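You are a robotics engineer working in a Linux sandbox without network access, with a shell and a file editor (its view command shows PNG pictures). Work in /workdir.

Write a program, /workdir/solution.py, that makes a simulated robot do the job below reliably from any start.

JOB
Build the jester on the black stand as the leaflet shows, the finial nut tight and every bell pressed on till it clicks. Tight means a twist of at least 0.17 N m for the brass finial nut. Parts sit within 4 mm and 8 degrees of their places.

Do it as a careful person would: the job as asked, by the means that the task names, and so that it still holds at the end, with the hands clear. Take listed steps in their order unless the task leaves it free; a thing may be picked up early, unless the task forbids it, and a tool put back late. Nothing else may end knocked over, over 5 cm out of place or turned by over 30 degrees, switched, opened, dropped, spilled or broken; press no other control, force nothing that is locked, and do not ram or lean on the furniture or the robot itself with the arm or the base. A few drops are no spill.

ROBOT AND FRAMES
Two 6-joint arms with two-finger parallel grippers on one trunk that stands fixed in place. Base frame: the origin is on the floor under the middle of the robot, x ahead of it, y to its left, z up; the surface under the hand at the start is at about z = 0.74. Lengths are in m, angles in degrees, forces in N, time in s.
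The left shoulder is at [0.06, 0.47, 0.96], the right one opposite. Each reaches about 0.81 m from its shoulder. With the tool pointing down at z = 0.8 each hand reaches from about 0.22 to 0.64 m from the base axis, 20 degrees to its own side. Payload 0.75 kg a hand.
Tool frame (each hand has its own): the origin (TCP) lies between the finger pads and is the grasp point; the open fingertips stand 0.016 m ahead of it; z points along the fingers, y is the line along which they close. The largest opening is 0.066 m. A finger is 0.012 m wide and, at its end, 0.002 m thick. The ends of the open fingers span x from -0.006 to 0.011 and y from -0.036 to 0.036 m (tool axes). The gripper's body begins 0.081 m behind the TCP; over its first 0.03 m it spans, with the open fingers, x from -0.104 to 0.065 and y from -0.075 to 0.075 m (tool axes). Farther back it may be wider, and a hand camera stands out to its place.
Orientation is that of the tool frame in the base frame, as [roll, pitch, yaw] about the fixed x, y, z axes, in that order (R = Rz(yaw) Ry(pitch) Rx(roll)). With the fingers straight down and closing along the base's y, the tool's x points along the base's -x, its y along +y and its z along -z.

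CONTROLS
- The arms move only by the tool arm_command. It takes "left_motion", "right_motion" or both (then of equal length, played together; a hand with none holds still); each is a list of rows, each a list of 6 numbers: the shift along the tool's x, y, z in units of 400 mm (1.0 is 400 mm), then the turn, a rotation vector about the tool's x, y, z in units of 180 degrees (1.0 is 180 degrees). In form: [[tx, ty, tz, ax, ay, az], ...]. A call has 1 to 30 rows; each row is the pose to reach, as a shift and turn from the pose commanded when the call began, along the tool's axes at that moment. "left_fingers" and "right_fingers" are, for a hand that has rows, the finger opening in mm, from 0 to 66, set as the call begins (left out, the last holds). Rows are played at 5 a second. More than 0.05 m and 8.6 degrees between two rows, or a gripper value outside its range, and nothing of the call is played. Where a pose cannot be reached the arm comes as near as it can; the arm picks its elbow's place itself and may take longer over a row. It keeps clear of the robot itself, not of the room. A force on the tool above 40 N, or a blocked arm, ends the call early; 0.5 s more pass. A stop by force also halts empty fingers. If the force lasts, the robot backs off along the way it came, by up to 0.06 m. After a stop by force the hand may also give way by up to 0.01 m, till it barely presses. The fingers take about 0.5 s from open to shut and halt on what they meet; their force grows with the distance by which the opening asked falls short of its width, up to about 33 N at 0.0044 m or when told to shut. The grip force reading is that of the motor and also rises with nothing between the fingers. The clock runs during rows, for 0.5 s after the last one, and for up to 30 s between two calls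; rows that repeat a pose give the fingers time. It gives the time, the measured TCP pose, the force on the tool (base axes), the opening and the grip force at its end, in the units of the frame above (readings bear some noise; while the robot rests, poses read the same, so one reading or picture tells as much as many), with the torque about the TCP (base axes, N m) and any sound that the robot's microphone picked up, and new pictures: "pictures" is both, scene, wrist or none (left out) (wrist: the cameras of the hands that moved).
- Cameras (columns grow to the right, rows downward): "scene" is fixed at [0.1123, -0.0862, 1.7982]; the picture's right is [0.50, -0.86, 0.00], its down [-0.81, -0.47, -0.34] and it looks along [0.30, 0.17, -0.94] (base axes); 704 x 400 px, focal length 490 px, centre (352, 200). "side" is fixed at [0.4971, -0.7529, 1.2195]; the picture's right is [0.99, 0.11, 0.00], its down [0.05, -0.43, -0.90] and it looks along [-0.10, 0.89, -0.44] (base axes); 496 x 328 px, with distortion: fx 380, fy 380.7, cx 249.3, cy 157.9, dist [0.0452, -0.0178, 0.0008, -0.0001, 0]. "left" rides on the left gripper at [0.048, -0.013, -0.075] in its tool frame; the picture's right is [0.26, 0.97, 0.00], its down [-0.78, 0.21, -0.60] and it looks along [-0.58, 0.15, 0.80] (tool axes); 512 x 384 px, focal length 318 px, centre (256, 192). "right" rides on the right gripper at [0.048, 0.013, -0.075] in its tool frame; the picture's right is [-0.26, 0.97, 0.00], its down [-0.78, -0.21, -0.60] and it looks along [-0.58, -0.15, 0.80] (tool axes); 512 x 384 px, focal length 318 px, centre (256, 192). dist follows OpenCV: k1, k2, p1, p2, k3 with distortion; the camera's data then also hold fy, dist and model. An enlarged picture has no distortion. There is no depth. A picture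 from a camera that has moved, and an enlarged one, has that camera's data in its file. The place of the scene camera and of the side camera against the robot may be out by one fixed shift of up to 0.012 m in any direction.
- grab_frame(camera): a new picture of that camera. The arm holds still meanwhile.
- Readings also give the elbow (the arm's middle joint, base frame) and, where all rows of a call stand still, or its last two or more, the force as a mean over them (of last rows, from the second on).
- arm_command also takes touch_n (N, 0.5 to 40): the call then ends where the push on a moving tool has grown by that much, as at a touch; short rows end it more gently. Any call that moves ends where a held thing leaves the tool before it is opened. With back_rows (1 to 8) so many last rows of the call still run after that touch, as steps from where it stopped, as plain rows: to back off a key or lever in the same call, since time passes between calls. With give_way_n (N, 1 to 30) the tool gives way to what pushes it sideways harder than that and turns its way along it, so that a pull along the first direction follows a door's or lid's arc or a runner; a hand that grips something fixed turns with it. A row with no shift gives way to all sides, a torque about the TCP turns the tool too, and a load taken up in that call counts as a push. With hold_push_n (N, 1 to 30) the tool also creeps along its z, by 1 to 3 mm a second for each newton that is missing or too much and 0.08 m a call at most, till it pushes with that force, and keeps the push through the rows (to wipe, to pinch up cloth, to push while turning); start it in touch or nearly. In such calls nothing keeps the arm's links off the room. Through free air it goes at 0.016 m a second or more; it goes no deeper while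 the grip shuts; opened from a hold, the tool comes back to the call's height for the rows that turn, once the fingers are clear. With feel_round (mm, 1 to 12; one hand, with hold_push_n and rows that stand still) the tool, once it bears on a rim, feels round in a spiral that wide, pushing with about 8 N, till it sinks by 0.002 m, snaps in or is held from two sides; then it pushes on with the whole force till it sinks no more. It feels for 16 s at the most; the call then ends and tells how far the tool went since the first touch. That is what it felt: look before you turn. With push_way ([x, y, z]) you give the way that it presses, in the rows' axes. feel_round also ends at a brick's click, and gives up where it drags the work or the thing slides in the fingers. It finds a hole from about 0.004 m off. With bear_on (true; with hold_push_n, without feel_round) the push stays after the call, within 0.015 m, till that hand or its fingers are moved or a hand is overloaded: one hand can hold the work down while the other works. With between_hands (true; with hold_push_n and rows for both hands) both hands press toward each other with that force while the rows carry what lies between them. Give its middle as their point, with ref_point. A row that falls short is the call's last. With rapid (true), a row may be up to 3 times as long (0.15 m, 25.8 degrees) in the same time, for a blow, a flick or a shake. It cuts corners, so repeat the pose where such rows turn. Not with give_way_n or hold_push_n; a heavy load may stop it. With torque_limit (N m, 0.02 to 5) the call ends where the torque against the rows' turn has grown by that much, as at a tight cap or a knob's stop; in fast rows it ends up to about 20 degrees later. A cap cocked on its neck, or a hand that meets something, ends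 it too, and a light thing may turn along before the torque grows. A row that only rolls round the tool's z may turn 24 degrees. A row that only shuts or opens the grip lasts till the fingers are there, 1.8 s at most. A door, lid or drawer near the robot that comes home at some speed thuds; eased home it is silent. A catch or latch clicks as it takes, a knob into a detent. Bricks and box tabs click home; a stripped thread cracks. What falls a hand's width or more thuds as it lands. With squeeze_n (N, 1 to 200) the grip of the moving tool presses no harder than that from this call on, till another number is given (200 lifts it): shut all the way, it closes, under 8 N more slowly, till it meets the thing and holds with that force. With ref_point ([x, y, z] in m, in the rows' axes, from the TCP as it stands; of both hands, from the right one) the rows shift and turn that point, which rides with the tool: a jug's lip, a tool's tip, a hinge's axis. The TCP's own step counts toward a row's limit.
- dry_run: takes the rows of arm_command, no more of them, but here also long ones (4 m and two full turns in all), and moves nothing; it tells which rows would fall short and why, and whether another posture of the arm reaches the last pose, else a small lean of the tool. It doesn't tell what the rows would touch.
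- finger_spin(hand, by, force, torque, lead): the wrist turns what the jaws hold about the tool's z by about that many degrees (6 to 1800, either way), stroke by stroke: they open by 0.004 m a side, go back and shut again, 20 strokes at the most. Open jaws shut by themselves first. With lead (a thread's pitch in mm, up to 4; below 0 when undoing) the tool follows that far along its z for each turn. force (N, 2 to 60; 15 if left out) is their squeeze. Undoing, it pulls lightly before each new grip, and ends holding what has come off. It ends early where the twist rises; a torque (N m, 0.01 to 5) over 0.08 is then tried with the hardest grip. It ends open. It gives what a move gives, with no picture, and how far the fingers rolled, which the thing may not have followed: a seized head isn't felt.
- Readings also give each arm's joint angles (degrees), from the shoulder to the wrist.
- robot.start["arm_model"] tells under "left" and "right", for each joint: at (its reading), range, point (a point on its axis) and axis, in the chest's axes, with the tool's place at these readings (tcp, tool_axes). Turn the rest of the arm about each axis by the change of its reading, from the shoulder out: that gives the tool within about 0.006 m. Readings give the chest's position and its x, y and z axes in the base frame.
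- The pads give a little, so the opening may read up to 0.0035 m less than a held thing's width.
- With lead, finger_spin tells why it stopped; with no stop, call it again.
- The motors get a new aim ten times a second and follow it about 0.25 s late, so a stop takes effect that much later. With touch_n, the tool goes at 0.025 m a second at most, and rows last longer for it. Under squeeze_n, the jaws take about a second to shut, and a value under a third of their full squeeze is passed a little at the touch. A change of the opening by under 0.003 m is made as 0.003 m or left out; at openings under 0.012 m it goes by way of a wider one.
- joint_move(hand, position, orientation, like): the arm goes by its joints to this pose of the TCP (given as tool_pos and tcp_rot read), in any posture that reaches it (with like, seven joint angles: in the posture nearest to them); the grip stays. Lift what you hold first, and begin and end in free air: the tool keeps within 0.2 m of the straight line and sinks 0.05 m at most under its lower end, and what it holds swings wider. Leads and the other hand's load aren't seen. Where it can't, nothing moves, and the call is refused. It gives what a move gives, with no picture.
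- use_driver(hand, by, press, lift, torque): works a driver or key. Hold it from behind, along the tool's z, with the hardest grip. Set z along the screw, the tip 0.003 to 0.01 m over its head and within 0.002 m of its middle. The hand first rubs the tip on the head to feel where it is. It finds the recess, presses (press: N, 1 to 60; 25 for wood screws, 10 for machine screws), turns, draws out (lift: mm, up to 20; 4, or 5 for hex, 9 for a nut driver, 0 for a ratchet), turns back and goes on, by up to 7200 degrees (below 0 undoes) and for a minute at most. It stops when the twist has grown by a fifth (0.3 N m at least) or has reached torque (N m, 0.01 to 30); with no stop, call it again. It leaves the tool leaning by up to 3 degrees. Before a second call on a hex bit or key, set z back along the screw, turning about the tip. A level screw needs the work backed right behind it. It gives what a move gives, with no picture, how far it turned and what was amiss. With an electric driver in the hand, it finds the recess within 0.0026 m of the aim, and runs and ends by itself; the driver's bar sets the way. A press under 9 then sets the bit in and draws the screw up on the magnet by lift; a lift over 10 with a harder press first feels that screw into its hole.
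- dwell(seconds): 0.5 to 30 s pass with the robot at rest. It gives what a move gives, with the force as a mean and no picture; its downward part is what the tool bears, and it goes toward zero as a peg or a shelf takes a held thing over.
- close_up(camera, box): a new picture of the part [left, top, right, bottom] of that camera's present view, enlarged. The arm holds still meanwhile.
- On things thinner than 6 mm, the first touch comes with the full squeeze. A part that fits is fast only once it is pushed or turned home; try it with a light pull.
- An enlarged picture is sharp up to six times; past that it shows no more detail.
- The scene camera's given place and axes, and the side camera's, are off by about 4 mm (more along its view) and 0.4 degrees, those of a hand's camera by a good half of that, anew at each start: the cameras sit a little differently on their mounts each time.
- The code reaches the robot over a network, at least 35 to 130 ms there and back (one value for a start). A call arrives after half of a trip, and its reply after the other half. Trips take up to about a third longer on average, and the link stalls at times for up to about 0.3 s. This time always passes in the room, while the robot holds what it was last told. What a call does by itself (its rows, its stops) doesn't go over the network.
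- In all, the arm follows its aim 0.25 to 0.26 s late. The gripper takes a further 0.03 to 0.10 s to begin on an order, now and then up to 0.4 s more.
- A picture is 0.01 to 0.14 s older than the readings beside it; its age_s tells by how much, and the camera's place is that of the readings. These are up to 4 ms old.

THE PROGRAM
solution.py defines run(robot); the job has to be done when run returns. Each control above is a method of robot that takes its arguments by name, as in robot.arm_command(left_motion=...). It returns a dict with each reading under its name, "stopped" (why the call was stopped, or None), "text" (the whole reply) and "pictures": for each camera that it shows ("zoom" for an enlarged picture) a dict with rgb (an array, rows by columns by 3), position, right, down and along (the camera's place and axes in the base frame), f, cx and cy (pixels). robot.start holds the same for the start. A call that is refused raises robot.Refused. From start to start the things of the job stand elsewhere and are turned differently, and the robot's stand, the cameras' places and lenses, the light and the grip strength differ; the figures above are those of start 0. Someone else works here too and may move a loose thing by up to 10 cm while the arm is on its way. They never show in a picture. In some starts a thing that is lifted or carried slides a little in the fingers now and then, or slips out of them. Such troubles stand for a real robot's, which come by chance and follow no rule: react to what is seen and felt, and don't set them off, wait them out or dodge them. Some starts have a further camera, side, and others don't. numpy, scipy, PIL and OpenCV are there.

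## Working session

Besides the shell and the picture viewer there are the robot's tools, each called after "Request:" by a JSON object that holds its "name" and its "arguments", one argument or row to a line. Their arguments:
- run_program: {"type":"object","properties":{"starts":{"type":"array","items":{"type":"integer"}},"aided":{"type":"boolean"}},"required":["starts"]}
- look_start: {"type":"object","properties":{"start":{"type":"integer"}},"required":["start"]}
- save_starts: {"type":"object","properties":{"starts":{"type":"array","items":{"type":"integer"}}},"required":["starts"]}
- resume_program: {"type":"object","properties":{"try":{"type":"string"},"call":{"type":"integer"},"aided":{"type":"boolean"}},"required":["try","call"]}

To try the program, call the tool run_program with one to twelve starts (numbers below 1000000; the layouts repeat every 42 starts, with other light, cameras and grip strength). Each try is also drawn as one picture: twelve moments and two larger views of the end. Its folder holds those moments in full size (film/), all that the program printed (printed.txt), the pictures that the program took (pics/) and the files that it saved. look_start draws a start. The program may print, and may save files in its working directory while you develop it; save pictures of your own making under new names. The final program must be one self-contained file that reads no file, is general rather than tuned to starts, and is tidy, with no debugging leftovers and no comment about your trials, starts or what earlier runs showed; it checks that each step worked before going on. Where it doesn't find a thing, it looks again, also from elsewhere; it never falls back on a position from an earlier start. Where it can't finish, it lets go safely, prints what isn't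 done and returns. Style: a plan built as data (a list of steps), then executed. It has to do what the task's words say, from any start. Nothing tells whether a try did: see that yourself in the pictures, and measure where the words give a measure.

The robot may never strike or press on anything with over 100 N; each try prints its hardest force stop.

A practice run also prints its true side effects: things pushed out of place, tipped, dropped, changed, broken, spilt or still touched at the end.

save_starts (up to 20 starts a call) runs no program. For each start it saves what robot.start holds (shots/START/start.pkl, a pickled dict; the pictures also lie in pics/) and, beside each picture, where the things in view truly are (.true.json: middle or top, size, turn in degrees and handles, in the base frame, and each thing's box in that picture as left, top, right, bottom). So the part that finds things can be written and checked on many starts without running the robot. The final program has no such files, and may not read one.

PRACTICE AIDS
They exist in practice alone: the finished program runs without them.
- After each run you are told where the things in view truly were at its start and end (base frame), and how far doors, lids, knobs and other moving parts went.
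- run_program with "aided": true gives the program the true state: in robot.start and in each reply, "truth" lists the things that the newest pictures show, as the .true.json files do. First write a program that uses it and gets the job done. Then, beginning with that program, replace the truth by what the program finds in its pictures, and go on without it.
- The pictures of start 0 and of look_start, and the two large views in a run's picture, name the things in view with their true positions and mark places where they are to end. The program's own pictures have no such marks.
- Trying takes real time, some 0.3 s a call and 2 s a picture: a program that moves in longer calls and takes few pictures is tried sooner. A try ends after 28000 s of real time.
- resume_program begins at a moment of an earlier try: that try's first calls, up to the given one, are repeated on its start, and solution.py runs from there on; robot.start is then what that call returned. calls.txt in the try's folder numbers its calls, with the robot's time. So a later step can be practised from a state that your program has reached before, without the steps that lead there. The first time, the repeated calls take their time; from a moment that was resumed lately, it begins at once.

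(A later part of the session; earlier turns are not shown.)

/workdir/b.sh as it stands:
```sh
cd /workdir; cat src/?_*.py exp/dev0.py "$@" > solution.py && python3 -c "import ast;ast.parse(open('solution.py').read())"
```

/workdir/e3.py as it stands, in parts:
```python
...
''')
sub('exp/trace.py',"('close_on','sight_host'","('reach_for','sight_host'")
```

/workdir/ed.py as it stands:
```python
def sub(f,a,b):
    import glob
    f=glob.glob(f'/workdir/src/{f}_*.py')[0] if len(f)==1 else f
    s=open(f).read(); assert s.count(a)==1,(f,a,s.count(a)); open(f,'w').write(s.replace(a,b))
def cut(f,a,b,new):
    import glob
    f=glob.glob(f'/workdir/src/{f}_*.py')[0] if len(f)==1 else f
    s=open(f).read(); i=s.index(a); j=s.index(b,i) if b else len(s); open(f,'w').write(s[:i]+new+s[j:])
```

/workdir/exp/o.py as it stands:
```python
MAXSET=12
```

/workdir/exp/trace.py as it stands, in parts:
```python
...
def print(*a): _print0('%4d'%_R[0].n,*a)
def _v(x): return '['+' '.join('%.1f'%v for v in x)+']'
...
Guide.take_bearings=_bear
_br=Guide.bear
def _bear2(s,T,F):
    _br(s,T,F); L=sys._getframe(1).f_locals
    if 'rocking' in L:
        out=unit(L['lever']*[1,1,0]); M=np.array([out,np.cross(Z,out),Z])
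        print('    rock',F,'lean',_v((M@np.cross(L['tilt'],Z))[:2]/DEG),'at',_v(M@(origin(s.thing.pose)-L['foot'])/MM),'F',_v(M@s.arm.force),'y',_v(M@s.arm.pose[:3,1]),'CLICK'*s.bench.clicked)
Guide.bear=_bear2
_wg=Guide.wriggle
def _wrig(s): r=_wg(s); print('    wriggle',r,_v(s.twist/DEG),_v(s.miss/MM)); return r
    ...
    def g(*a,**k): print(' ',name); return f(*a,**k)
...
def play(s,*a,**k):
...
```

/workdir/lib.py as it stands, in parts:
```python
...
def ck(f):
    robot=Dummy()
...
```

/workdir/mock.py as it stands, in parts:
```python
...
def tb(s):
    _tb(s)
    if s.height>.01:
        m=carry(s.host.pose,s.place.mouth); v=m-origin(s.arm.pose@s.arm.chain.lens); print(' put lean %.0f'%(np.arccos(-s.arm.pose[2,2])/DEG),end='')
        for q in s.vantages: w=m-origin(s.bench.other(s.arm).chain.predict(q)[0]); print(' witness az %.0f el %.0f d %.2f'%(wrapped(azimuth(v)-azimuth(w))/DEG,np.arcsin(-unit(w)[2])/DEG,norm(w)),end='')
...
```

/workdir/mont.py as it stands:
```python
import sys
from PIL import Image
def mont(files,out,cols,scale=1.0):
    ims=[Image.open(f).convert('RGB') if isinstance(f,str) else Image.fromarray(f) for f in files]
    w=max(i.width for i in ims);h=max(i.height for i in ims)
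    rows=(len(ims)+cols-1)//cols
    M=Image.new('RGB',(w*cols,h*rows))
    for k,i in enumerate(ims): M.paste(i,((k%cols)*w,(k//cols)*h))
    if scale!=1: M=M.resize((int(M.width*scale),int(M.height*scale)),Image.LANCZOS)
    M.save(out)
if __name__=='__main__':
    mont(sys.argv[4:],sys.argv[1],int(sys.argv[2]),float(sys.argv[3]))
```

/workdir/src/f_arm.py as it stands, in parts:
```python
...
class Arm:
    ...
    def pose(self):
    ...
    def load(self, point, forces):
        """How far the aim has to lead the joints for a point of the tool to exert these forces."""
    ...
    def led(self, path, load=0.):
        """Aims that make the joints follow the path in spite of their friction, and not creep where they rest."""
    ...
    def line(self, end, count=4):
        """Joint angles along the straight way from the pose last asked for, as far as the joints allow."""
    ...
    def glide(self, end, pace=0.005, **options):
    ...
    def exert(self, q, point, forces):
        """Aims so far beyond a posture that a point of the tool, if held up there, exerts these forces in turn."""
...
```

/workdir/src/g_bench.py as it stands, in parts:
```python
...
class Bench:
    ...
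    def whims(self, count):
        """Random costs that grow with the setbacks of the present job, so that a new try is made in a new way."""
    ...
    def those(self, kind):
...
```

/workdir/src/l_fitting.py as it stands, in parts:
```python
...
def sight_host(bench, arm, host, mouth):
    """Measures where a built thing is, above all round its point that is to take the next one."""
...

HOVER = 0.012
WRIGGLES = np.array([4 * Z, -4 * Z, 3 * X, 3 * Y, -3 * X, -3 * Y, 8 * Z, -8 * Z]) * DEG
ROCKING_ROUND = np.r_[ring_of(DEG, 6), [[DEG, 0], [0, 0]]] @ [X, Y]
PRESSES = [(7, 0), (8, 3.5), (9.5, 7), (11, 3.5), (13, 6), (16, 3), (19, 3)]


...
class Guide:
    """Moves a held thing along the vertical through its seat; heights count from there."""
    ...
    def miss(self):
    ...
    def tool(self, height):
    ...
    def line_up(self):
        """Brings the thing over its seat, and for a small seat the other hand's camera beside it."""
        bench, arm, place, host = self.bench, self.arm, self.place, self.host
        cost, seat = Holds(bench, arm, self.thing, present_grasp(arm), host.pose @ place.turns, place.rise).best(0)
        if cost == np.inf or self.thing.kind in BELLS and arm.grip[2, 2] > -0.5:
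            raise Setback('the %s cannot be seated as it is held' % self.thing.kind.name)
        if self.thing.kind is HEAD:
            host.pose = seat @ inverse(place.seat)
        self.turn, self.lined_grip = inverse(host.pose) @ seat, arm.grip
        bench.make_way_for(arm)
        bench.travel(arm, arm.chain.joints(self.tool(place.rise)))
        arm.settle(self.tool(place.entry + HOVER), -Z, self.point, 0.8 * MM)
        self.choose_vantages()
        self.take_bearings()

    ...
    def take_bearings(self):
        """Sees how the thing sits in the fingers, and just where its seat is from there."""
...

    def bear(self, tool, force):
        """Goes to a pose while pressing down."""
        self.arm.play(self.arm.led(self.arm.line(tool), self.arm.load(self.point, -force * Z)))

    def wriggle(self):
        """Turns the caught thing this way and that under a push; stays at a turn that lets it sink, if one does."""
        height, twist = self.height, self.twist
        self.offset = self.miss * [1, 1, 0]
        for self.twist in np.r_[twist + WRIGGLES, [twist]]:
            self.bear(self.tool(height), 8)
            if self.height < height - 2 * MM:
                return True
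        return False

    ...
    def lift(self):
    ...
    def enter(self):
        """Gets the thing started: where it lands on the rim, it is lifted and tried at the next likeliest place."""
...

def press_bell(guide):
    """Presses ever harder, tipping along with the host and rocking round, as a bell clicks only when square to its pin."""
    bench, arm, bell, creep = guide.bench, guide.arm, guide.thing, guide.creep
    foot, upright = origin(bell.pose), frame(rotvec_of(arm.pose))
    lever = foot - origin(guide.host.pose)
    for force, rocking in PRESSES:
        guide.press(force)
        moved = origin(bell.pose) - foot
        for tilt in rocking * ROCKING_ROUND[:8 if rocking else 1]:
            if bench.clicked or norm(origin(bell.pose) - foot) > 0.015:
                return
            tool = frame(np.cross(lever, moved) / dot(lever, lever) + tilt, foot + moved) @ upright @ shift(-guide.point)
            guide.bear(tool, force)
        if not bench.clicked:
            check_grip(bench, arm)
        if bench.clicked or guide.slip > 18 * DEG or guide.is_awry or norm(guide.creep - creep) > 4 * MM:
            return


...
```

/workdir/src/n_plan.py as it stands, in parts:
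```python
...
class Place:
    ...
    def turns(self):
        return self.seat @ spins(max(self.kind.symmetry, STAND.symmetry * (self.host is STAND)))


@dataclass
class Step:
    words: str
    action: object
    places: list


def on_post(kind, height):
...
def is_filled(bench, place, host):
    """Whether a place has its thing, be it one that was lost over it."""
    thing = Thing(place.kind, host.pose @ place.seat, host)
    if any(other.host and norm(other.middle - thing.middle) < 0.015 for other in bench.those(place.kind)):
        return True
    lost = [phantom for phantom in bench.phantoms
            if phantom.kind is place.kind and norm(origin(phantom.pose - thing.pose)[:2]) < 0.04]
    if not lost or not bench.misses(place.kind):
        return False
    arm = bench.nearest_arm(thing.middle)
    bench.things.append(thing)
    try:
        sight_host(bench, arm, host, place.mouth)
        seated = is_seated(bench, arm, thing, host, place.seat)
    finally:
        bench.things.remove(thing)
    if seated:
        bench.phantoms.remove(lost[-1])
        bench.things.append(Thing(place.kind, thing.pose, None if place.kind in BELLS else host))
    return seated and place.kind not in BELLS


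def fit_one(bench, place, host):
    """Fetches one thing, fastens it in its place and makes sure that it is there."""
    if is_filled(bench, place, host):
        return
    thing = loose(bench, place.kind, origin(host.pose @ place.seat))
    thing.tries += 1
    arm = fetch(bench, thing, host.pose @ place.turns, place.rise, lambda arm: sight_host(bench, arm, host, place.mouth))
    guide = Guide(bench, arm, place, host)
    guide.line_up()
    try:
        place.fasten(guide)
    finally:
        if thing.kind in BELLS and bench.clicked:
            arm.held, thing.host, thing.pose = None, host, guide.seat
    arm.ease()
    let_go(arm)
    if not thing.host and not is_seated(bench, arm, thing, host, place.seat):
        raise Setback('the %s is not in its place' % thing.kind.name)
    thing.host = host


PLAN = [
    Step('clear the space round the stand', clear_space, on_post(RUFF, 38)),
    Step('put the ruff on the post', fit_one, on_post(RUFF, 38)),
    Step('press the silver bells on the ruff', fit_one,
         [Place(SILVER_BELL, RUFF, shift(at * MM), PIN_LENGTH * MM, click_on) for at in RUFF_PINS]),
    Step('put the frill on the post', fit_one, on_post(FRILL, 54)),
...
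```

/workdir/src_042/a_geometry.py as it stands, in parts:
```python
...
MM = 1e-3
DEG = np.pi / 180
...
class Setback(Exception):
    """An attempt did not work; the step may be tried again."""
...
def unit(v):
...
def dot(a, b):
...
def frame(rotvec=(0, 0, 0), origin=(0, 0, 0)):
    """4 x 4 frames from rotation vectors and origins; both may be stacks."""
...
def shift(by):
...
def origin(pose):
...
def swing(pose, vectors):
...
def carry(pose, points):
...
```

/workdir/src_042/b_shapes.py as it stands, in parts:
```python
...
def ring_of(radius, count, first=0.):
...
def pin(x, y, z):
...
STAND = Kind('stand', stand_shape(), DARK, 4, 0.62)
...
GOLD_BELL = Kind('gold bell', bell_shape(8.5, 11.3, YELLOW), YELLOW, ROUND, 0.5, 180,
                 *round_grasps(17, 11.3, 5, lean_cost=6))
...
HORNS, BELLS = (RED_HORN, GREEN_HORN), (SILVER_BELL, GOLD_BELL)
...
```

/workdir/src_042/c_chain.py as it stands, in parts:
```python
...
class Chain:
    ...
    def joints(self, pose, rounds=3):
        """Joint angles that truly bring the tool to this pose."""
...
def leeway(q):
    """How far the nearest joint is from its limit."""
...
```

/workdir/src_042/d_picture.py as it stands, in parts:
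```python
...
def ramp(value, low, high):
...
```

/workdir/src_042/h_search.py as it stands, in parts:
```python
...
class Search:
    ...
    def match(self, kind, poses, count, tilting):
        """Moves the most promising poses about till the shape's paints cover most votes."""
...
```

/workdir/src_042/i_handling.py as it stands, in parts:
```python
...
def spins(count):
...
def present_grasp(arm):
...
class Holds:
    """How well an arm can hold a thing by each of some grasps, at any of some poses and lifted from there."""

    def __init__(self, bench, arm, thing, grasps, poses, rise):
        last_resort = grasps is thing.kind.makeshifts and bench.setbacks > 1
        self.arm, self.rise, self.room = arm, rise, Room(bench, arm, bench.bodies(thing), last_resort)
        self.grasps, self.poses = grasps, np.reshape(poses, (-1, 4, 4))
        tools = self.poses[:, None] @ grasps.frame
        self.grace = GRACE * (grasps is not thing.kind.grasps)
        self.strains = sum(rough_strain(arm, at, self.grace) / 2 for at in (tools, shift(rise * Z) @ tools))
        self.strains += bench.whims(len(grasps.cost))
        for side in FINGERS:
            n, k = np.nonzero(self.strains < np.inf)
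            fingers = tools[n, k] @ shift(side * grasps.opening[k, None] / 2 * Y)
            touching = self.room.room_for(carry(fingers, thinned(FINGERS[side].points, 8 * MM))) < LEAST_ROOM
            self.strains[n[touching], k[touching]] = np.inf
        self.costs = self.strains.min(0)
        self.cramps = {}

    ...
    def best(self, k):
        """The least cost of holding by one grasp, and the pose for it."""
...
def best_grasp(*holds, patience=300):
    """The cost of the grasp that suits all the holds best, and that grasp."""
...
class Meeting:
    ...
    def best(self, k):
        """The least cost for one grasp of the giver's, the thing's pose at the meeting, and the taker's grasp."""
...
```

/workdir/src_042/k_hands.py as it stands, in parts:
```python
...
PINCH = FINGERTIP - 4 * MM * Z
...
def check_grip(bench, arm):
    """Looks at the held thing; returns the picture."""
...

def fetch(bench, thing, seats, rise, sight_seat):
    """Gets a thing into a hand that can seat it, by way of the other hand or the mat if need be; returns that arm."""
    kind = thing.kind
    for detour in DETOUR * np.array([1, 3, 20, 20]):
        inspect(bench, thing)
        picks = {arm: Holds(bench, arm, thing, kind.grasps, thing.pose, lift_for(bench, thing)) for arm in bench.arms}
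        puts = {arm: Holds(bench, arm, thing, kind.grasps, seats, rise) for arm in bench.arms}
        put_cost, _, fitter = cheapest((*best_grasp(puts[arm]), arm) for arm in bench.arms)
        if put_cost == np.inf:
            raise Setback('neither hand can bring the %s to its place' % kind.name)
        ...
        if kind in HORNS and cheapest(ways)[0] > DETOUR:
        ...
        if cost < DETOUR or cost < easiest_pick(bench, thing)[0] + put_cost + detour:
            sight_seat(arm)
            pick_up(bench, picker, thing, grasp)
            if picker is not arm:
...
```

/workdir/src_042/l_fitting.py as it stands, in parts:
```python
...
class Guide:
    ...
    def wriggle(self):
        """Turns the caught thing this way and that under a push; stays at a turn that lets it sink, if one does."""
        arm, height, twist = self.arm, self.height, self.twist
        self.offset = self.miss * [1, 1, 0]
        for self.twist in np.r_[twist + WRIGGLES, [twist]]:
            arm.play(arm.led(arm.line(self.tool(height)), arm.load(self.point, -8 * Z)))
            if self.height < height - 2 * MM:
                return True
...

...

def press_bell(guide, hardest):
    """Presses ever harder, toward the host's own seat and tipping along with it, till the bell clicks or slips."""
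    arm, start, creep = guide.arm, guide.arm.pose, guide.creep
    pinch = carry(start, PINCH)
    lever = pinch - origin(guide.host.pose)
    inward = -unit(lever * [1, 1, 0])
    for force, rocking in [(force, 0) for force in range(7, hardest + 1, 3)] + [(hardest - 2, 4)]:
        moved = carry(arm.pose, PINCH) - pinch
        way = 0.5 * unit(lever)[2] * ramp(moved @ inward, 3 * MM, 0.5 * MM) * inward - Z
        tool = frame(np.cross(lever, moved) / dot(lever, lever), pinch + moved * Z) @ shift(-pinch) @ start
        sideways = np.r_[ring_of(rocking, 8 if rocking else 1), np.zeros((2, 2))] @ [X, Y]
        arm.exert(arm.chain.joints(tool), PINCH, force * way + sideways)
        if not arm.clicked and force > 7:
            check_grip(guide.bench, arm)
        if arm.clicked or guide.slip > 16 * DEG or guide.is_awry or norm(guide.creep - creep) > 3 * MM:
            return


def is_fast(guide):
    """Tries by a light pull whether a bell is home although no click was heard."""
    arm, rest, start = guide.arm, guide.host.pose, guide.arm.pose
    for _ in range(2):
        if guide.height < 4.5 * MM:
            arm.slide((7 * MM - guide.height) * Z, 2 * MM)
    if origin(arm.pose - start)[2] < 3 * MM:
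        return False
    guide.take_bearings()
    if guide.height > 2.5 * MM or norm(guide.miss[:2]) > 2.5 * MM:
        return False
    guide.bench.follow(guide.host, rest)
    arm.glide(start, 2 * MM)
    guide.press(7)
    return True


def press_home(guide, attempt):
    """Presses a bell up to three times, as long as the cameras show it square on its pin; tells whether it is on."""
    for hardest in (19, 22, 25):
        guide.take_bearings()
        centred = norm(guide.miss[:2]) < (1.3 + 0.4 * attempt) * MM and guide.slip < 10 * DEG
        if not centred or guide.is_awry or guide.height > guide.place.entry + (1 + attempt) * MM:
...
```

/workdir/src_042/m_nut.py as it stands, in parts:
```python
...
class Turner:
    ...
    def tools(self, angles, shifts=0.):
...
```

```bash
cd /workdir && cat > q22.py <<'E'
from lib import *
import re
for d in sorted(glob.glob('runs/042*')):
    cks=sorted(glob.glob(d+'/ck_*.pkl')); B=ck(cks[-1]); Q={}
    S=origin(B.those(STAND)[0].pose)
    for l in open(d+'/arms.txt'):
        m=re.match(r'(\d+) (\w) q \[(.*?)\]',l)
        if m: Q[int(m[1])]=(B.arms[m[2]=='r'],np.array(m[3].split(),float)*DEG)
    kind='';on=False
    for l in open(d+'/log.txt'):
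        if ' FIT ' in l: kind=l.split()[2]
        m=re.search(r'X held (\d+) (\S+) \[(.*?)\]',l)
        if m and kind=='gold':
            if not on:
                n=int(l.split()[0]); a,q=Q[n]; T=a.chain.tool(q)
                c=[f for f in cks if int(re.search(r'ck_(\d+)',f)[1])<n][-1]; S=origin(ck(c).those(STAND)[0].pose)
                r=unit((S-carry(T,PINCH))*[1,1,0]); s=np.sign(T[:3,1]@np.cross(Z,r)); print('\n',d[5:],n,'y.in %.2f z.in %.2f'%(T[:3,1]@r,T[:3,2]@r),end=' | '); on=True
            v=m[3].split(); print('%s/%s(%s %s)%s'%(m[1],m[2],v[0],v[2],' CLICK'*('CLICK' in l)),end=' ')
        if on and 'grip1' in l: g=np.array(re.search(r'\[(.*?)\]',l)[1].split(),float); print('P%.0f'%(g[4]*s),end=' ')
        if '  bearings' in l or 'CLICK' in l: on=False
E
python3 q22.py
```

```text
 042_start101 1763 y.in 0.93 z.in 0.25 | 7/-0.1(-4.6 -2.4) 7/0.2(-5.4 -4.2) CLICK 
 042_start101 1895 y.in -0.95 z.in -0.11 | 7/0.2(-1.4 -1.6) 7/-0.1(-4.9 -3.7) 7/0.5(-1.3 -1.4) 7/0.8(-1.5 -2.0) P-0 9/0.8(-0.4 -2.3) CLICK 
 042_start88 1552 y.in -0.42 z.in -0.20 | 7/0.2(-1.1 -1.9) 7/0.5(4.6 2.1) 7/0.8(-2.7 -3.7) CLICK 
 042_start88 1696 y.in 0.80 z.in -0.02 | 7/-0.1(-0.4 -1.6) 7/0.8(3.3 0.0) 7/0.5(-4.6 -4.6) 7/0.2(5.5 2.8) P0 9/0.2(-4.5 -5.2) CLICK 
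 042_start91 1890 y.in 0.97 z.in 0.17 | 7/0.2(0.2 -1.2) 7/-0.1(-5.0 -4.1) 7/0.5(-4.0 -3.7) 7/0.8(-2.7 -4.0) CLICK 
 042_start91 2069 y.in 1.00 z.in 0.04 | 7/-0.1(-0.3 -0.1) 7/0.8(0.3 -0.1) 7/0.5(-2.0 -1.8) 7/0.2(-5.4 -3.5) P-0 9/0.2(-5.9 -3.9) 9/0.8(-4.4 -3.0) 9/-0.1(-6.9 -4.4) 9/0.5(-5.1 -3.6) P1 11/-0.1(-7.5 -5.2) 11/0.8(-2.8 -3.8) 11/0.2(-6.0 -6.0) 11/0.5(-4.5 -5.2) P2 13/0.2(-6.1 -6.2) 13/-0.1(-7.7 -7.2) 13/0.8(-0.9 -4.5) 13/0.5(-3.9 -6.8) P-2 P-1 
 042_start95 1687 y.in 0.24 z.in -0.50 | 7/0.2(-0.5 -1.0) 7/0.5(0.5 -1.0) CLICK 
 042_start95 1845 y.in 1.00 z.in 0.05 | 7/-0.1(-4.5 -2.7) 7/0.8(-3.5 -2.8) 7/0.5(-3.7 -2.6) 7/0.2(-5.5 -3.7) P0 9/-0.1(-6.3 -3.9) 9/0.8(-4.6 -4.1) CLICK 
 042_start95 2000 y.in -0.26 z.in 0.27 | 7/-0.1(-1.7 -1.4) 7/0.5(-0.0 -1.3) 7/0.8(-1.0 -1.7) 7/0.2(-1.1 -2.0) P4 9/0.8(0.9 -1.6) 9/0.2(-3.7 -3.7) 9/-0.1(-3.5 -5.4) 9/0.5(-0.4 -4.3) P6 11/0.2(-3.7 -5.7) 11/0.8(2.8 -6.6) 11/-0.1(-4.3 -10.3) 11/0.5(1.3 -9.9) P3 P-1 
 042_start98 1701 y.in 0.86 z.in 0.23 | 7/0.5(0.0 -0.1) 7/0.2(-2.0 -1.4) 7/-0.1(-4.9 -3.2) 7/0.8(-1.7 -1.8) P4 9/0.8(-1.3 -2.3) 9/0.2(-3.9 -4.4) 9/0.5(-2.6 -4.0) 9/-0.1(-4.9 -5.1) P2 11/0.5(-2.2 -4.3) 11/0.8(-1.2 -4.1) 11/0.2(-4.0 -6.0) 11/-0.1(-5.3 -8.5) P-0 P-0 
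 042_start98 1877 y.in 0.54 z.in -0.55 | 7/0.2(2.1 -0.0) 7/0.5(-1.0 -2.5) CLICK 
 042_start98 2020 y.in 0.97 z.in 0.12 | 7/0.5(0.8 -5.2) 7/-0.1(-10.1 -19.5) 7/0.2(-0.6 -44.0) 7/0.8(3.6 -74.3) P-45 P-0 P-0 
```

```bash
cd /workdir && cp -r src src_043 && cat > /tmp/e.py <<'E'
import sys; sys.path.insert(0,'/workdir')
from ed import *
sub('l','''ROCKING_ROUND = np.r_[ring_of(DEG, 6), [[DEG, 0], [0, 0]]] @ [X, Y]
PRESSES = [(7, 0), (8, 3.5), (9.5, 7), (11, 3.5), (13, 6), (16, 3), (19, 3)]
''','')
cut('l','def press_bell(guide):',None,'''def press_bell(guide, hardest):
    """Presses ever harder, aslant and tipping along with the host, till the bell clicks or slips."""
    bench, arm, start, creep = guide.bench, guide.arm, guide.arm.pose, guide.creep
    pinch, slant = carry(start, PINCH), swing(guide.host.pose, guide.place.slant)
    lever = pinch - origin(guide.host.pose)
    slant /= max(1, norm(np.cross(slant, start[:3, 1])) / STEADY_SLANT)
    for force in range(7, hardest + 1, 3):
        moved = carry(arm.pose, PINCH) - pinch
        way = ramp(moved @ unit(slant), 3 * MM, 0.5 * MM) * slant - Z
        tool = frame(np.cross(lever, moved) / dot(lever, lever), pinch + moved * Z) @ shift(-pinch) @ start
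        arm.exert(arm.chain.joints(tool), PINCH, np.outer([force] * 3, way))
        if not bench.clicked and force > 7:
            check_grip(bench, arm)
        sunk = (pinch - carry(arm.pose, PINCH))[2] > 12 * MM
        if bench.clicked or sunk or guide.slip > 16 * DEG or guide.is_awry or norm(guide.creep - creep) > 3 * MM:
            return


def press_home(guide, attempt):
    """Presses a bell up to three times, as long as the cameras show it square on its pin."""
    for hardest in (19, 22, 25):
        guide.take_bearings()
        centred = norm(guide.miss[:2]) < (1.3 + 0.4 * attempt) * MM and guide.slip < 10 * DEG
        if not centred or guide.is_awry or guide.height > guide.place.entry + (1 + attempt) * MM:
            return
        caught = guide.height < 3 * MM
        press_bell(guide, hardest)
        if guide.bench.clicked or not caught or guide.slip > 10 * DEG:
            return
        guide.arm.glide(guide.tool(MM), 2 * MM)


def click_on(guide):
    for attempt in range(5):
        guide.enter()
        if not guide.bench.clicked:
            press_home(guide, attempt)
        if guide.bench.clicked:
            return
        guide.lift()
        if guide.is_awry:
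            break
    raise Setback('the %s does not click' % guide.thing.kind.name)
''')
sub('l','HOVER = 0.012\n','HOVER = 0.012\nSTEADY_SLANT = 0.2\n')
sub('l','''        cost, seat = Holds(bench, arm, self.thing, present_grasp(arm), host.pose @ place.turns, place.rise).best(0)
''','''        cost, seat = place.holds(bench, arm, self.thing, present_grasp(arm), host).best(0)
''')
sub('l','''    def bear(self, tool, force):
        """Goes to a pose while pressing down."""
        self.arm.play(self.arm.led(self.arm.line(tool), self.arm.load(self.point, -force * Z)))

''','')
sub('l','''        height, twist = self.height, self.twist
''','''        arm, height, twist = self.arm, self.height, self.twist
''')
sub('l','''            self.bear(self.tool(height), 8)
''','''            arm.play(arm.led(arm.line(self.tool(height)), arm.load(self.point, -8 * Z)))
''')
sub('i','''    """How well an arm can hold a thing by each of some grasps, at any of some poses and lifted from there."""

    def __init__(self, bench, arm, thing, grasps, poses, rise):''','''    """How well an arm can hold a thing by each of some grasps, at any of some poses and lifted from there.
    The fingers had better close along the slant of a push: across it, the thing pivots between them."""

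    def __init__(self, bench, arm, thing, grasps, poses, rise, slant=0 * Z):''')
sub('i','''        self.strains += bench.whims(len(grasps.cost))
''','''        self.strains += bench.whims(len(grasps.cost)) + 50 * norm(np.cross(tools[..., :3, 1], slant), axis=-1) ** 2
''')
sub('n','''        return self.seat @ spins(max(self.kind.symmetry, STAND.symmetry * (self.host is STAND)))
''','''        return self.seat @ spins(max(self.kind.symmetry, STAND.symmetry * (self.host is STAND)))

    @property
    def slant(self):
        """The sideways share of the push on a bell, which keeps its host from tipping."""
        return -unit(self.mouth)[2] * unit(self.mouth) * [1, 1, 0] * (self.kind in BELLS)

    def holds(self, bench, arm, thing, grasps, host):
        return Holds(bench, arm, thing, grasps, host.pose @ self.turns, self.rise, swing(host.pose, self.slant))
''')
sub('exp/trace.py','''_br=Guide.bear
def _bear2(s,T,F):
    _br(s,T,F); L=sys._getframe(1).f_locals
    if 'rocking' in L:
        out=unit(L['lever']*[1,1,0]); M=np.array([out,np.cross(Z,out),Z])
        print('    rock',F,'lean',_v((M@np.cross(L['tilt'],Z))[:2]/DEG),'at',_v(M@(origin(s.thing.pose)-L['foot'])/MM),'F',_v(M@s.arm.force),'y',_v(M@s.arm.pose[:3,1]),'CLICK'*s.bench.clicked)
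Guide.bear=_bear2
''','')
E
python3 /tmp/e.py; cat src/g_bench.py
```

```text
# ---------------------------------------------------------------- the bench: what is where, and free ways

LEVELS = (0.83, 0.88, 0.94, 1, 1.06, 1.14)


class Room:
    """What one arm has to keep clear of."""

    def __init__(self, bench, arm, bodies=None, tight=False):
        self.bench, self.arm, self.margins = bench, arm, (0, 0, 0 if tight else 8 * MM, 18 * MM)
        bodies = bodies or bench.bodies(arm.held) + bench.other(arm).bodies()
        skins = np.concatenate([carry(pose, shape.skin) for shape, pose in bodies])
        self.tree = cKDTree(skins, balanced_tree=False, compact_nodes=False)

    def room_for(self, points):
        """The least distance of some points from anything; the floor, being well known, may come nearer."""
        distances = self.tree.query(points, eps=0.15, distance_upper_bound=0.045)[0]
        heights = points[..., 2] - self.bench.floor(points) + MM
        return np.minimum(distances, heights + np.clip(heights, 0, 3 * MM)).min(-1)

    def clearance(self, q, width, laden=False):
        """The least distance between the arm and anything else, for each of a stack of postures."""
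        rooms = [self.room_for(carry(pose, shape.skin)) - margin
                 for (shape, pose), margin in zip(self.arm.bodies(q, width), self.margins)]
        if laden and self.arm.held:
            load = thinned(self.arm.held.kind.shape.skin, 5 * MM)
            rooms.append(self.room_for(carry(self.arm.chain.tool(q) @ self.arm.grip, load)))
        return np.minimum(np.min(rooms, 0), 0.03)

    def route(self, goal):
        """A joint path to the goal that keeps well clear, except near its ends."""
        arm, chain, start, width = self.arm, self.arm.chain, self.arm.goal, self.arm.width
        ends = np.array([start, goal])
        end_rooms = self.clearance(ends, width, True) - 1.5 * MM

        def moved(q, level=0., drawn_in=0., step=0 * Z):
            pose = chain.tool(q, true=False) @ shift(step)
            inward = unit((chain.shoulder - origin(pose)) * [1, 1, 0])
            lifted = shift(max(level - pose[2, 3], 0) * Z + drawn_in * inward) @ pose
            return np.clip(chain.read_joints(lifted), *JOINT_LIMITS)

        @functools.lru_cache(None)
        def is_free(a, b, margin):
            steps = arm.paced(np.array([a, b]), 0.015, 5 * DEG)
            for some in (steps[::-5], steps):
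                travelled = abs((some[:, None] - ends) * [0.5, 0.5, 0.35, 0.15, 0.2, 0.03]).max(-1)
                if (self.clearance(some, width, True) < np.minimum(margin, (end_rooms + 0.25 * travelled).min(1))).any():
                    return False
            return True

        def exits(q):
            steps = [-0.1 * Z, *np.c_[ring_of(0.05, 8), [-0.1] * 8], *np.c_[ring_of(0.07, 8), [-0.02] * 8]]
            ways = [[q, moved(q, step=step)] for step in steps]
            return [way for way in ways if is_free(*map(tuple, way), 0.008)][:4] + [[q]]

        def outer_legs():
            yield [start], [goal]
            yield from itertools.product(exits(start), exits(goal))

        for leaving, arriving in outer_legs():
            for margin, drawn_in, level in itertools.product((0.022, 0.008), (0, 0.08, 0.2), LEVELS):
                up, first, last, down = (moved(leaving[-1], level), moved(leaving[-1], level, drawn_in),
                                         moved(arriving[-1], level, drawn_in), moved(arriving[-1], level))
                for middle in ([], [first], [last], [first, last], [up, first, last, down]):
                    path = leaving + middle + arriving[::-1]
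                    if all(is_free(tuple(a), tuple(b), margin) for a, b in zip(path, path[1:])):
                        return path[1:]
        raise NoWay('the %s arm has no free way' % arm.side)


class Bench:
    """The robot, and all that is known of the things before it."""

    def __init__(self, robot):
        self.robot, self.sounds = robot, set()
        self.arms = [Arm(robot, side, self.sounds) for side in ('left', 'right')]
        self.mat = np.eye(4)
        self.things, self.phantoms = [], []
        self.setbacks, self.dice = 0, np.random.default_rng(0)

    @property
    def clicked(self):
        return any('snap' in sound or 'click' in sound for sound in self.sounds)

    def whims(self, count):
        """Random costs that grow with the setbacks of the present job, so that a new try is made in a new way."""
        return 1.2 * self.setbacks * self.dice.random(count)

    def other(self, arm):
        return self.arms[arm is self.arms[0]]

    def nearest_arm(self, point):
        return min(self.arms, key=lambda arm: norm(point - arm.chain.shoulder))

    def those(self, kind):
        return [thing for thing in self.things if thing.kind is kind]

    def misses(self, kind):
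        return len(self.those(kind)) < STOCK.count(kind)

    def is_taken(self, point, *without):
        return any(norm(thing.middle - point) < 9 * MM for thing in self.things if thing not in without)

    def forget(self, thing):
        self.things.remove(thing)
        self.phantoms.append(thing)

    def move(self, thing, pose):
        """Notes a thing's new pose; what is fitted on it goes along."""
        for other in self.things:
            if other.host is thing:
                self.move(other, pose @ inverse(thing.pose) @ other.pose)
        thing.pose = pose

    def follow(self, thing, pose):
        """Notes a built thing's new pose; if it is on the post, the stand has gone along."""
        if thing.host and thing.host.kind is STAND:
            self.move(thing.host, shift(origin(pose - thing.pose) * [1, 1, 0]) @ thing.host.pose)
        self.move(thing, pose)

    def bodies(self, *without):
        return [thing.body for thing in self.things if thing not in without]

    def on_mat(self, points, margin=0.):
        return (abs(carry(inverse(self.mat), points)[..., :2]) < MAT_HALF - margin).all(-1)

    def floor(self, points):
        """The height of the arms' feet, of the robot's own bench, of the mat or of the table."""
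        x, y = points[..., 0], abs(points[..., 1]) - self.arms[0].chain.shoulder[1]
        return np.select([(x < 0.16) & (abs(y) < 0.095), x < 0.185, self.on_mat(points, -2 * MM)],
                         [1., 0.835, MAT_Z], TABLE_Z)

    def travel(self, arm, goal, opening=None):
        arm.follow(Room(self, arm).route(goal), 0.03 if arm.held else 0.04)
        if opening and abs(opening - arm.width) > 3 * MM:
            arm.fingers(opening)
        arm.take_aim()

    def make_way_for(self, arm):
        if not self.other(arm).held:
            self.park(self.other(arm))

    def park(self, arm):
        posture = np.array([np.copysign(35, arm.chain.shoulder[1]), -20, 105, 0, 85, 0]) * DEG
        if abs(arm.goal - posture).max() > 5 * DEG:
            self.travel(arm, posture)

    def shoot(self, arm, point=None, radius=None):
        """A picture from the hand's camera, enlarged to so much round a point if one is given."""
        chain = arm.chain
        if point is None:
            reply = self.robot.grab_frame(camera=arm.side)
        else:
            whole = Picture(self.robot.start['pictures'][arm.side], arm.pose @ chain.lens)
            half = np.clip(radius * whole.focal / norm(point - origin(whole.pose)) / whole.size[1], 1 / 12, 0.5)
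            half = np.round(half * 128) / 128 * whole.size
            middle = np.clip(np.round(whole.project(point)), half, whole.size - half)
            box = np.r_[middle - half, middle + half].astype(int).tolist()
            reply = self.robot.close_up(camera=arm.side, box=box)
        data = reply['pictures'][arm.side if point is None else 'zoom']
        self.sounds.add(str(reply.get('heard')))
        arm.q = chain.read_joints(stated_pose(data) @ inverse(chain.mount))
        picture = Picture(data, arm.pose @ chain.lens, arm.gain)
        picture.hands = arm.bodies()[:2] + self.other(arm).bodies()
        return picture

    def sight_grid(self, arm):
        """Takes a whole picture and improves the arm's calibration by the grid in it."""
        chain, picture = arm.chain, self.shoot(arm)
        slope = chain.predict(arm.q)[1]
        expected = slope @ chain.covariance @ slope.T + READING_NOISE
        seen = locate_on_grid(picture, self.mat, expected)
        if seen:
            off = gap(picture.pose, seen[0])
            if off @ np.linalg.solve(expected + seen[1], off) < 150:
                arm.sightings.append((arm.q, *seen))
                chain.calibrate(arm.sightings)
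                picture.pose = arm.pose @ chain.lens
        return picture

    def overlook(self, arm, point, roll, height=0.33):
        """Brings the camera high over a point, as nearly as it can, the wrist rolled so far."""
        heading, tilt = lattice(range(-180, 180, 15), range(0, 41, 5)).T * DEG
        poses = tool_axes(heading + azimuth(point - arm.chain.shoulder), tilt, heading + roll)
        cameras = poses @ arm.chain.lens
        sights = swing(cameras, unit([0, -0.1, 1]))
        q = arm.chain.joints(shift(point + sights * height / sights[:, 2:] - origin(cameras)) @ poses)
        self.travel(arm, q[np.argmin(strain(q) + (np.arccos(-sights[:, 2]) / (20 * DEG)) ** 2)], FULLY_OPEN)

    def postures(self, arm, point, distance, ways):
        """Postures from which the camera looks at a point, the best for looking along one of the ways first."""
        heading, tilt, roll = lattice(range(-180, 180, 20), range(0, 61, 10), range(-135, 181, 45)).T * DEG
        poses = tool_axes(heading + azimuth(point - arm.chain.shoulder), tilt, roll)
        sight = distance * unit([0, -0.33, 1])
        poses = shift(point - carry(poses @ arm.chain.lens, sight)) @ poses
        q = arm.chain.joints(poses)
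        agreement = swing(poses @ arm.chain.lens, unit(sight)) @ np.reshape(ways, (-1, 3)).T
        astray = np.arccos(np.clip(agreement.max(1), -1, 1))
        costs = strain(q) + (astray / (18 * DEG)) ** 2 + 0.1 * norm(q - arm.goal, axis=1) + self.whims(len(q))
        order = np.argsort(costs)[:min(150, np.isfinite(costs).sum())]
        return q[order], costs[order]

    def vantage(self, arm, things, ways, point, radius):
        """A free posture from which the camera sees so much of some things round a point."""
        probes = np.concatenate([carry(thing.pose, thing.kind.shape.skin) for thing in things])
        probes = probes[norm(probes - point, axis=1) < radius]
        probes = probes[::len(probes) // 40 + 1]
        room, margin, options = Room(self, arm), 0.028 if self.other(arm).held else 0.012, []
        screens = self.bodies(*things) + self.other(arm).bodies()
        for farther in (0, 0.05, 0.11):
            for q, cost in zip(*self.postures(arm, point, 0.14 + radius + farther, ways)):
                cost += 12 * farther
                if options and cost > min(option[0] for option in options):
                    break
                if all(room.clearance(q, width) > margin for width in (FULLY_OPEN, FULLY_OPEN / 3)):
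                    camera = Picture(self.robot.start['pictures'][arm.side], arm.chain.predict(q)[0])
                    depths = nearest_faces(camera, screens, camera.project(probes))[0]
                    options.append((cost + 15 * np.mean(depths < carry(inverse(camera.pose), probes)[:, 2] - 0.01), q))
        if not options:
            raise Setback('the %s camera cannot get a view of the %s' % (arm.side, things[0].kind.name))
        return cheapest(options)[1]

    def view(self, arm, posture):
        """Goes to a posture and takes a whole picture."""
        self.travel(arm, posture, FULLY_OPEN)
        return self.sight_grid(arm)

    def views(self, arm, thing, tilt=35, point=None, radius=None):
        """The whole and the close pictures of a thing from two sides."""
        point = thing.middle if point is None else point
        radius = radius or thing.kind.shape.radius + 10 * MM
        self.make_way_for(arm)
        ways = swing(tool_axes(azimuth(point - arm.chain.shoulder) + np.array([-48, 48]) * DEG, tilt * DEG), Z)
        return tuple(zip(*[(self.view(arm, self.vantage(arm, [thing], way, point, radius)), self.shoot(arm, point, radius))
                           for way in ways]))

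    def refit(self, thing, freedom, pictures, poses=None, shape=None):
        """The best fit of a thing, going out from its own pose or from each of some others."""
        return max((fit(shape or thing.kind.shape, pose, freedom, pictures, self.bodies(thing))
                    for pose in ([thing.pose] if poses is None else poses)), key=lambda f: f.merit)
```

```bash
cd /workdir && cat > /tmp/e.py <<'E'
import sys; sys.path.insert(0,'/workdir')
from ed import *
sub('k','def fetch(bench, thing, seats, rise, sight_seat):','def fetch(bench, thing, place, host):')
sub('k','puts = {arm: Holds(bench, arm, thing, kind.grasps, seats, rise) for arm in bench.arms}','puts = {arm: place.holds(bench, arm, thing, kind.grasps, host) for arm in bench.arms}')
sub('k','            sight_seat(arm)\n','            sight_host(bench, arm, host, place.mouth)\n')
sub('n','arm = fetch(bench, thing, host.pose @ place.turns, place.rise, lambda arm: sight_host(bench, arm, host, place.mouth))','arm = fetch(bench, thing, place, host)')
sub('mock.py',"print(' put lean %.0f'%(np.arccos(-s.arm.pose[2,2])/DEG),end='')","print(' put lean %.0f cross %.2f leeway %.0f'%(np.arccos(-s.arm.pose[2,2])/DEG,norm(np.cross(s.arm.pose[:3,1],swing(s.host.pose,s.place.slant))),leeway(s.arm.q)/DEG),end='')")
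E
python3 /tmp/e.py; cat mk.sh; sh b.sh exp/trace.py exp/o.py; cat lib.py | head -30
```

```text
for n in "$@"; do timeout 560 python3 mock.py runs/036_start$n/ck_006?.pkl > m$n.txt 2>&1; done
import glob,pickle,sys,time,os
for _f in sorted(glob.glob('/workdir/src/?_*.py')): exec(compile(open(_f).read(),_f,'exec'))
from mont import mont
from plot import panel
from PIL import Image
np.set_printoptions(linewidth=200,suppress=True,precision=2)
def load(f): return pickle.load(open(f,'rb'))
def readpose(r,h): return frame(Rotation.from_euler('xyz',r[h+'_tcp_rot'],degrees=True).as_rotvec(),r[h+'_tool_pos'])
def overlay(pic,bodies,others=(),scale=1,gain=1.):
    im=np.clip(pic.rgb*gain,0,255).astype(np.uint8).copy()
    if scale!=1: im=cv2.resize(im,None,fx=scale,fy=scale,interpolation=cv2.INTER_CUBIC)
    for i,(sh,po) in enumerate(bodies):
        e=Edges(pic,sh,po,list(others)+[b for j,b in enumerate(bodies) if j!=i],1.2*MM)
        b,m=e.pulls(np.zeros(len(e.uv)),0.25*MM)
        for (u,v),w in zip(e.uv,b):
            cv2.circle(im,(int(((u+.5)*scale-.5)*16),int(((v+.5)*scale-.5)*16)),14,(0,255,0) if w>.3 else (255,0,255),-1,cv2.LINE_AA,4)
    return im
def fmt(T): return np.r_[origin(T)/MM,Rotation.from_matrix(T[:3,:3]).as_euler('xyz',degrees=True)]
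def sub(f,a,b):
    s=open(f).read(); assert a in s,(f,a); open(f,'w').write(s.replace(a,b))
class Dummy: pass
def ck(f):
    robot=Dummy()
    class U(pickle.Unpickler):
        def persistent_load(s,k): return robot if k=='robot' else globals()[k]
    obj,robot.start,robot.n=U(open(glob.glob(f)[0],'rb')).load(); return obj
def survey_data(n):
    B,out,ds=ck(f'/workdir/runs/017_start{n}/ck_*'); pics=[]
    for side,q,q2,d in out:
        a=B.arms[side=='right']; a.q=q; B.other(a).q=q2
```

```bash
cd /workdir && ls -d runs/036* runs/043* | tr '\n' ' '; cat > q23.py <<'E'
# for horns-complete checkpoints: best put per arm for gold bells
from lib import *
for d in sorted(glob.glob('runs/04[03]_*')):
    Bs=[ck(f) for f in sorted(glob.glob(d+'/ck_*.pkl'))]
    Bs=[B for B in Bs if sum(bool(t.host) for t in B.things if t.kind in HORNS)==4]
    if not Bs: continue
    B=Bs[0]; B.setbacks=0; out=[]
    bell=B.those(GOLD_BELL)[0]
    for a in B.arms: a.q=np.array([np.copysign(35, a.chain.shoulder[1]), -20, 105, 0, 85, 0]) * DEG
    for place in PLAN[-1].places:
        for host in B.those(place.host):
            o=[]
            for a in B.arms:
                h=place.holds(B,a,bell,GOLD_BELL.grasps,host); c,g=best_grasp(h)
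                if c<np.inf:
                    k=np.argmin(abs(GOLD_BELL.grasps.frame-g.frame).sum((1,2))); T=h.best(k)[1]@g.frame
                    o.append('%s %4.1f x%.2f L%2.0f lw%2.0f'%(a.side[0],c,norm(np.cross(T[:3,1],swing(host.pose,place.slant))),np.arccos(-T[2,2])/DEG,leeway(a.chain.joints(T))/DEG))
                else: o.append(' '*20+'-')
            out.append(' / '.join(o))
    print(d[5:],(origin(B.those(STAND)[0].pose)/MM).round()); print('  '+'\n  '.join(' || '.join(out[i:i+2]) for i in (0,2)))
E
timeout 570 python3 q23.py
```

```text
runs/036_start0 runs/036_start1 runs/036_start10 runs/036_start11 runs/036_start2 runs/036_start3 runs/036_start4 runs/036_start5 runs/036_start6 runs/036_start7 runs/036_start8 runs/036_start9 runs/043_start101 runs/043_start102 runs/043_start85 runs/043_start87 runs/043_start88 runs/043_start91 runs/043_start92 runs/043_start94 runs/043_start95 runs/043_start96 runs/043_start98 runs/043_start99 040_start47 [449. 119. 749.]
  l  1.0 x0.00 L 8 lw41 / r  5.6 x0.00 L52 lw20 || l  5.4 x0.22 L29 lw24 / r  3.9 x0.00 L45 lw25
  l  0.8 x0.00 L 9 lw36 /                     - || l  0.8 x0.00 L 8 lw37 / r  6.4 x0.22 L38 lw22
040_start48 [376.  77. 749.]
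  l  0.7 x0.00 L 8 lw44 / r  8.5 x0.22 L52 lw19 || l  1.6 x0.00 L22 lw33 / r  2.3 x0.11 L23 lw31
  l  0.7 x0.00 L 7 lw45 / r  1.7 x0.00 L23 lw29 || l  1.3 x0.00 L17 lw31 / r  4.4 x0.00 L43 lw23
040_start51 [481.  64. 749.]
  l  1.0 x0.00 L 8 lw34 / r  3.1 x0.00 L37 lw26 || l  5.0 x0.11 L44 lw24 / r  6.5 x0.11 L52 lw19
  l  2.9 x0.11 L29 lw28 / r  3.8 x0.11 L38 lw27 || l  1.0 x0.00 L14 lw35 / r 17.2 x0.38 L52 lw13
040_start55 [386.  69. 749.]
  l  2.2 x0.00 L22 lw26 / r  1.6 x0.00 L22 lw31 || l  0.8 x0.00 L 8 lw47 / r  6.6 x0.11 L53 lw19
  l  0.6 x0.00 L 8 lw48 / r  1.7 x0.00 L22 lw30 || l  1.0 x0.00 L17 lw38 / r  4.8 x0.11 L43 lw24
040_start56 [453.  50. 749.]
  l  5.0 x0.11 L45 lw24 / r  2.1 x0.00 L30 lw30 || l  0.9 x0.00 L 8 lw37 / r  6.3 x0.11 L53 lw21
  l  1.7 x0.00 L24 lw30 / r  8.2 x0.22 L51 lw20 || l  0.9 x0.00 L16 lw40 / r  2.5 x0.00 L29 lw28
040_start57 [441.  92. 749.]
  l  1.0 x0.00 L16 lw35 /                     - || l  0.8 x0.00 L13 lw40 / r  4.8 x0.11 L40 lw21
  l  5.4 x0.22 L30 lw24 / r  3.0 x0.00 L39 lw26 || l  0.9 x0.00 L 8 lw42 / r  5.9 x0.11 L52 lw22
040_start58 [456. 189. 749.]
  l  0.9 x0.00 L 8 lw46 /                     - || l  2.5 x0.11 L23 lw30 /                     -
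  l  0.6 x0.00 L 8 lw47 / r 10.9 x0.31 L54 lw18 || l  0.7 x0.00 L 9 lw42 /                     -
040_start59 [492.  40. 749.]
  l  1.3 x0.00 L23 lw34 / r  4.6 x0.11 L38 lw22 || l  2.0 x0.00 L31 lw32 / r 20.1 x0.43 L50 lw12
  l  1.4 x0.00 L 9 lw29 / r  4.7 x0.11 L46 lw23 || l  9.6 x0.31 L45 lw21 / r  2.9 x0.00 L38 lw28
040_start61 [422.  87. 749.]
  l  2.2 x0.11 L22 lw31 / r  5.3 x0.11 L45 lw20 || l  0.7 x0.00 L 8 lw47 / r  2.8 x0.00 L37 lw30
  l  1.4 x0.00 L15 lw30 / r  3.5 x0.11 L31 lw25 || l  0.7 x0.00 L 8 lw45 / r 13.5 x0.38 L51 lw17
040_start84 [470. 141. 749.]
  l  0.9 x0.00 L15 lw39 /                     - || l  0.7 x0.00 L 8 lw39 / r  8.4 x0.22 L54 lw19
  l  4.9 x0.22 L30 lw28 / r  5.4 x0.00 L54 lw19 || l  0.9 x0.00 L 8 lw43 /                     -
043_start102 [429. -19. 749.]
  l  1.5 x0.00 L24 lw31 / r  9.6 x0.31 L43 lw21 || l  2.2 x0.00 L30 lw28 / r  1.3 x0.00 L 7 lw31
  l  1.8 x0.00 L15 lw27 / r  1.5 x0.00 L23 lw31 || l 10.5 x0.31 L51 lw22 / r  1.3 x0.00 L24 lw35
043_start87 [423.  83. 749.]
  l  0.9 x0.00 L 8 lw42 / r  3.1 x0.00 L38 lw26 || l  5.0 x0.22 L29 lw27 / r  2.7 x0.00 L38 lw31
  l  0.8 x0.00 L16 lw40 / r  4.9 x0.22 L29 lw28 || l  0.7 x0.00 L 9 lw39 / r 14.5 x0.43 L50 lw21
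043_start88 [423. -91. 749.]
  l  4.9 x0.11 L37 lw22 / r  0.7 x0.00 L 9 lw39 || l 16.3 x0.43 L52 lw16 / r  0.7 x0.00 L 8 lw39
  l  2.9 x0.00 L38 lw27 / r  4.8 x0.22 L31 lw29 || l  4.7 x0.11 L45 lw24 / r  0.9 x0.00 L 8 lw44
043_start92 [457. -34. 749.]
  l  2.0 x0.00 L30 lw31 / r  1.0 x0.00 L15 lw37 || l  4.6 x0.11 L45 lw25 / r  4.1 x0.11 L37 lw24
  l  2.7 x0.11 L23 lw27 / r  3.2 x0.11 L30 lw26 || l 10.4 x0.31 L51 lw21 / r  0.9 x0.00 L16 lw37
043_start94 [410. 108. 749.]
  l  0.7 x0.00 L 9 lw49 / r  3.2 x0.00 L37 lw25 || l  1.0 x0.00 L16 lw36 / r  8.2 x0.22 L51 lw19
  l  1.2 x0.00 L15 lw33 / r  3.8 x0.11 L38 lw27 || l  0.7 x0.00 L 8 lw49 / r 14.4 x0.31 L52 lw13
043_start95 [465.  87. 749.]
  l  0.9 x0.00 L16 lw39 / r 18.2 x0.43 L52 lw13 || l  0.8 x0.00 L15 lw42 / r  5.4 x0.11 L45 lw22
  l  1.0 x0.00 L 8 lw42 / r  4.9 x0.11 L45 lw22 || l  5.8 x0.22 L37 lw26 / r  3.0 x0.00 L38 lw26
043_start96 [451.  94. 749.]
  l  1.0 x0.00 L 8 lw42 / r  5.4 x0.11 L45 lw19 || l  5.7 x0.22 L37 lw27 / r  3.1 x0.00 L38 lw25
  l  0.8 x0.00 L16 lw40 /                     - || l  0.8 x0.00 L 8 lw36 / r  5.5 x0.22 L38 lw27
043_start98 [447.  40. 748.]
  l  0.9 x0.00 L 8 lw36 / r  5.0 x0.11 L45 lw23 || l  5.2 x0.11 L46 lw22 / r  1.7 x0.00 L24 lw29
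  l  2.2 x0.00 L31 lw30 / r  7.4 x0.22 L43 lw20 || l  0.9 x0.00 L17 lw38 / r  2.1 x0.00 L21 lw26
043_start99 [437.  91. 749.]
  l  5.7 x0.22 L37 lw26 / r  3.0 x0.00 L38 lw27 || l  0.9 x0.00 L 8 lw40 / r  5.1 x0.11 L45 lw21
  l  0.9 x0.00 L15 lw36 / r 20.1 x0.43 L51 lw11 || l  0.8 x0.00 L15 lw41 / r  4.4 x0.11 L38 lw23
```

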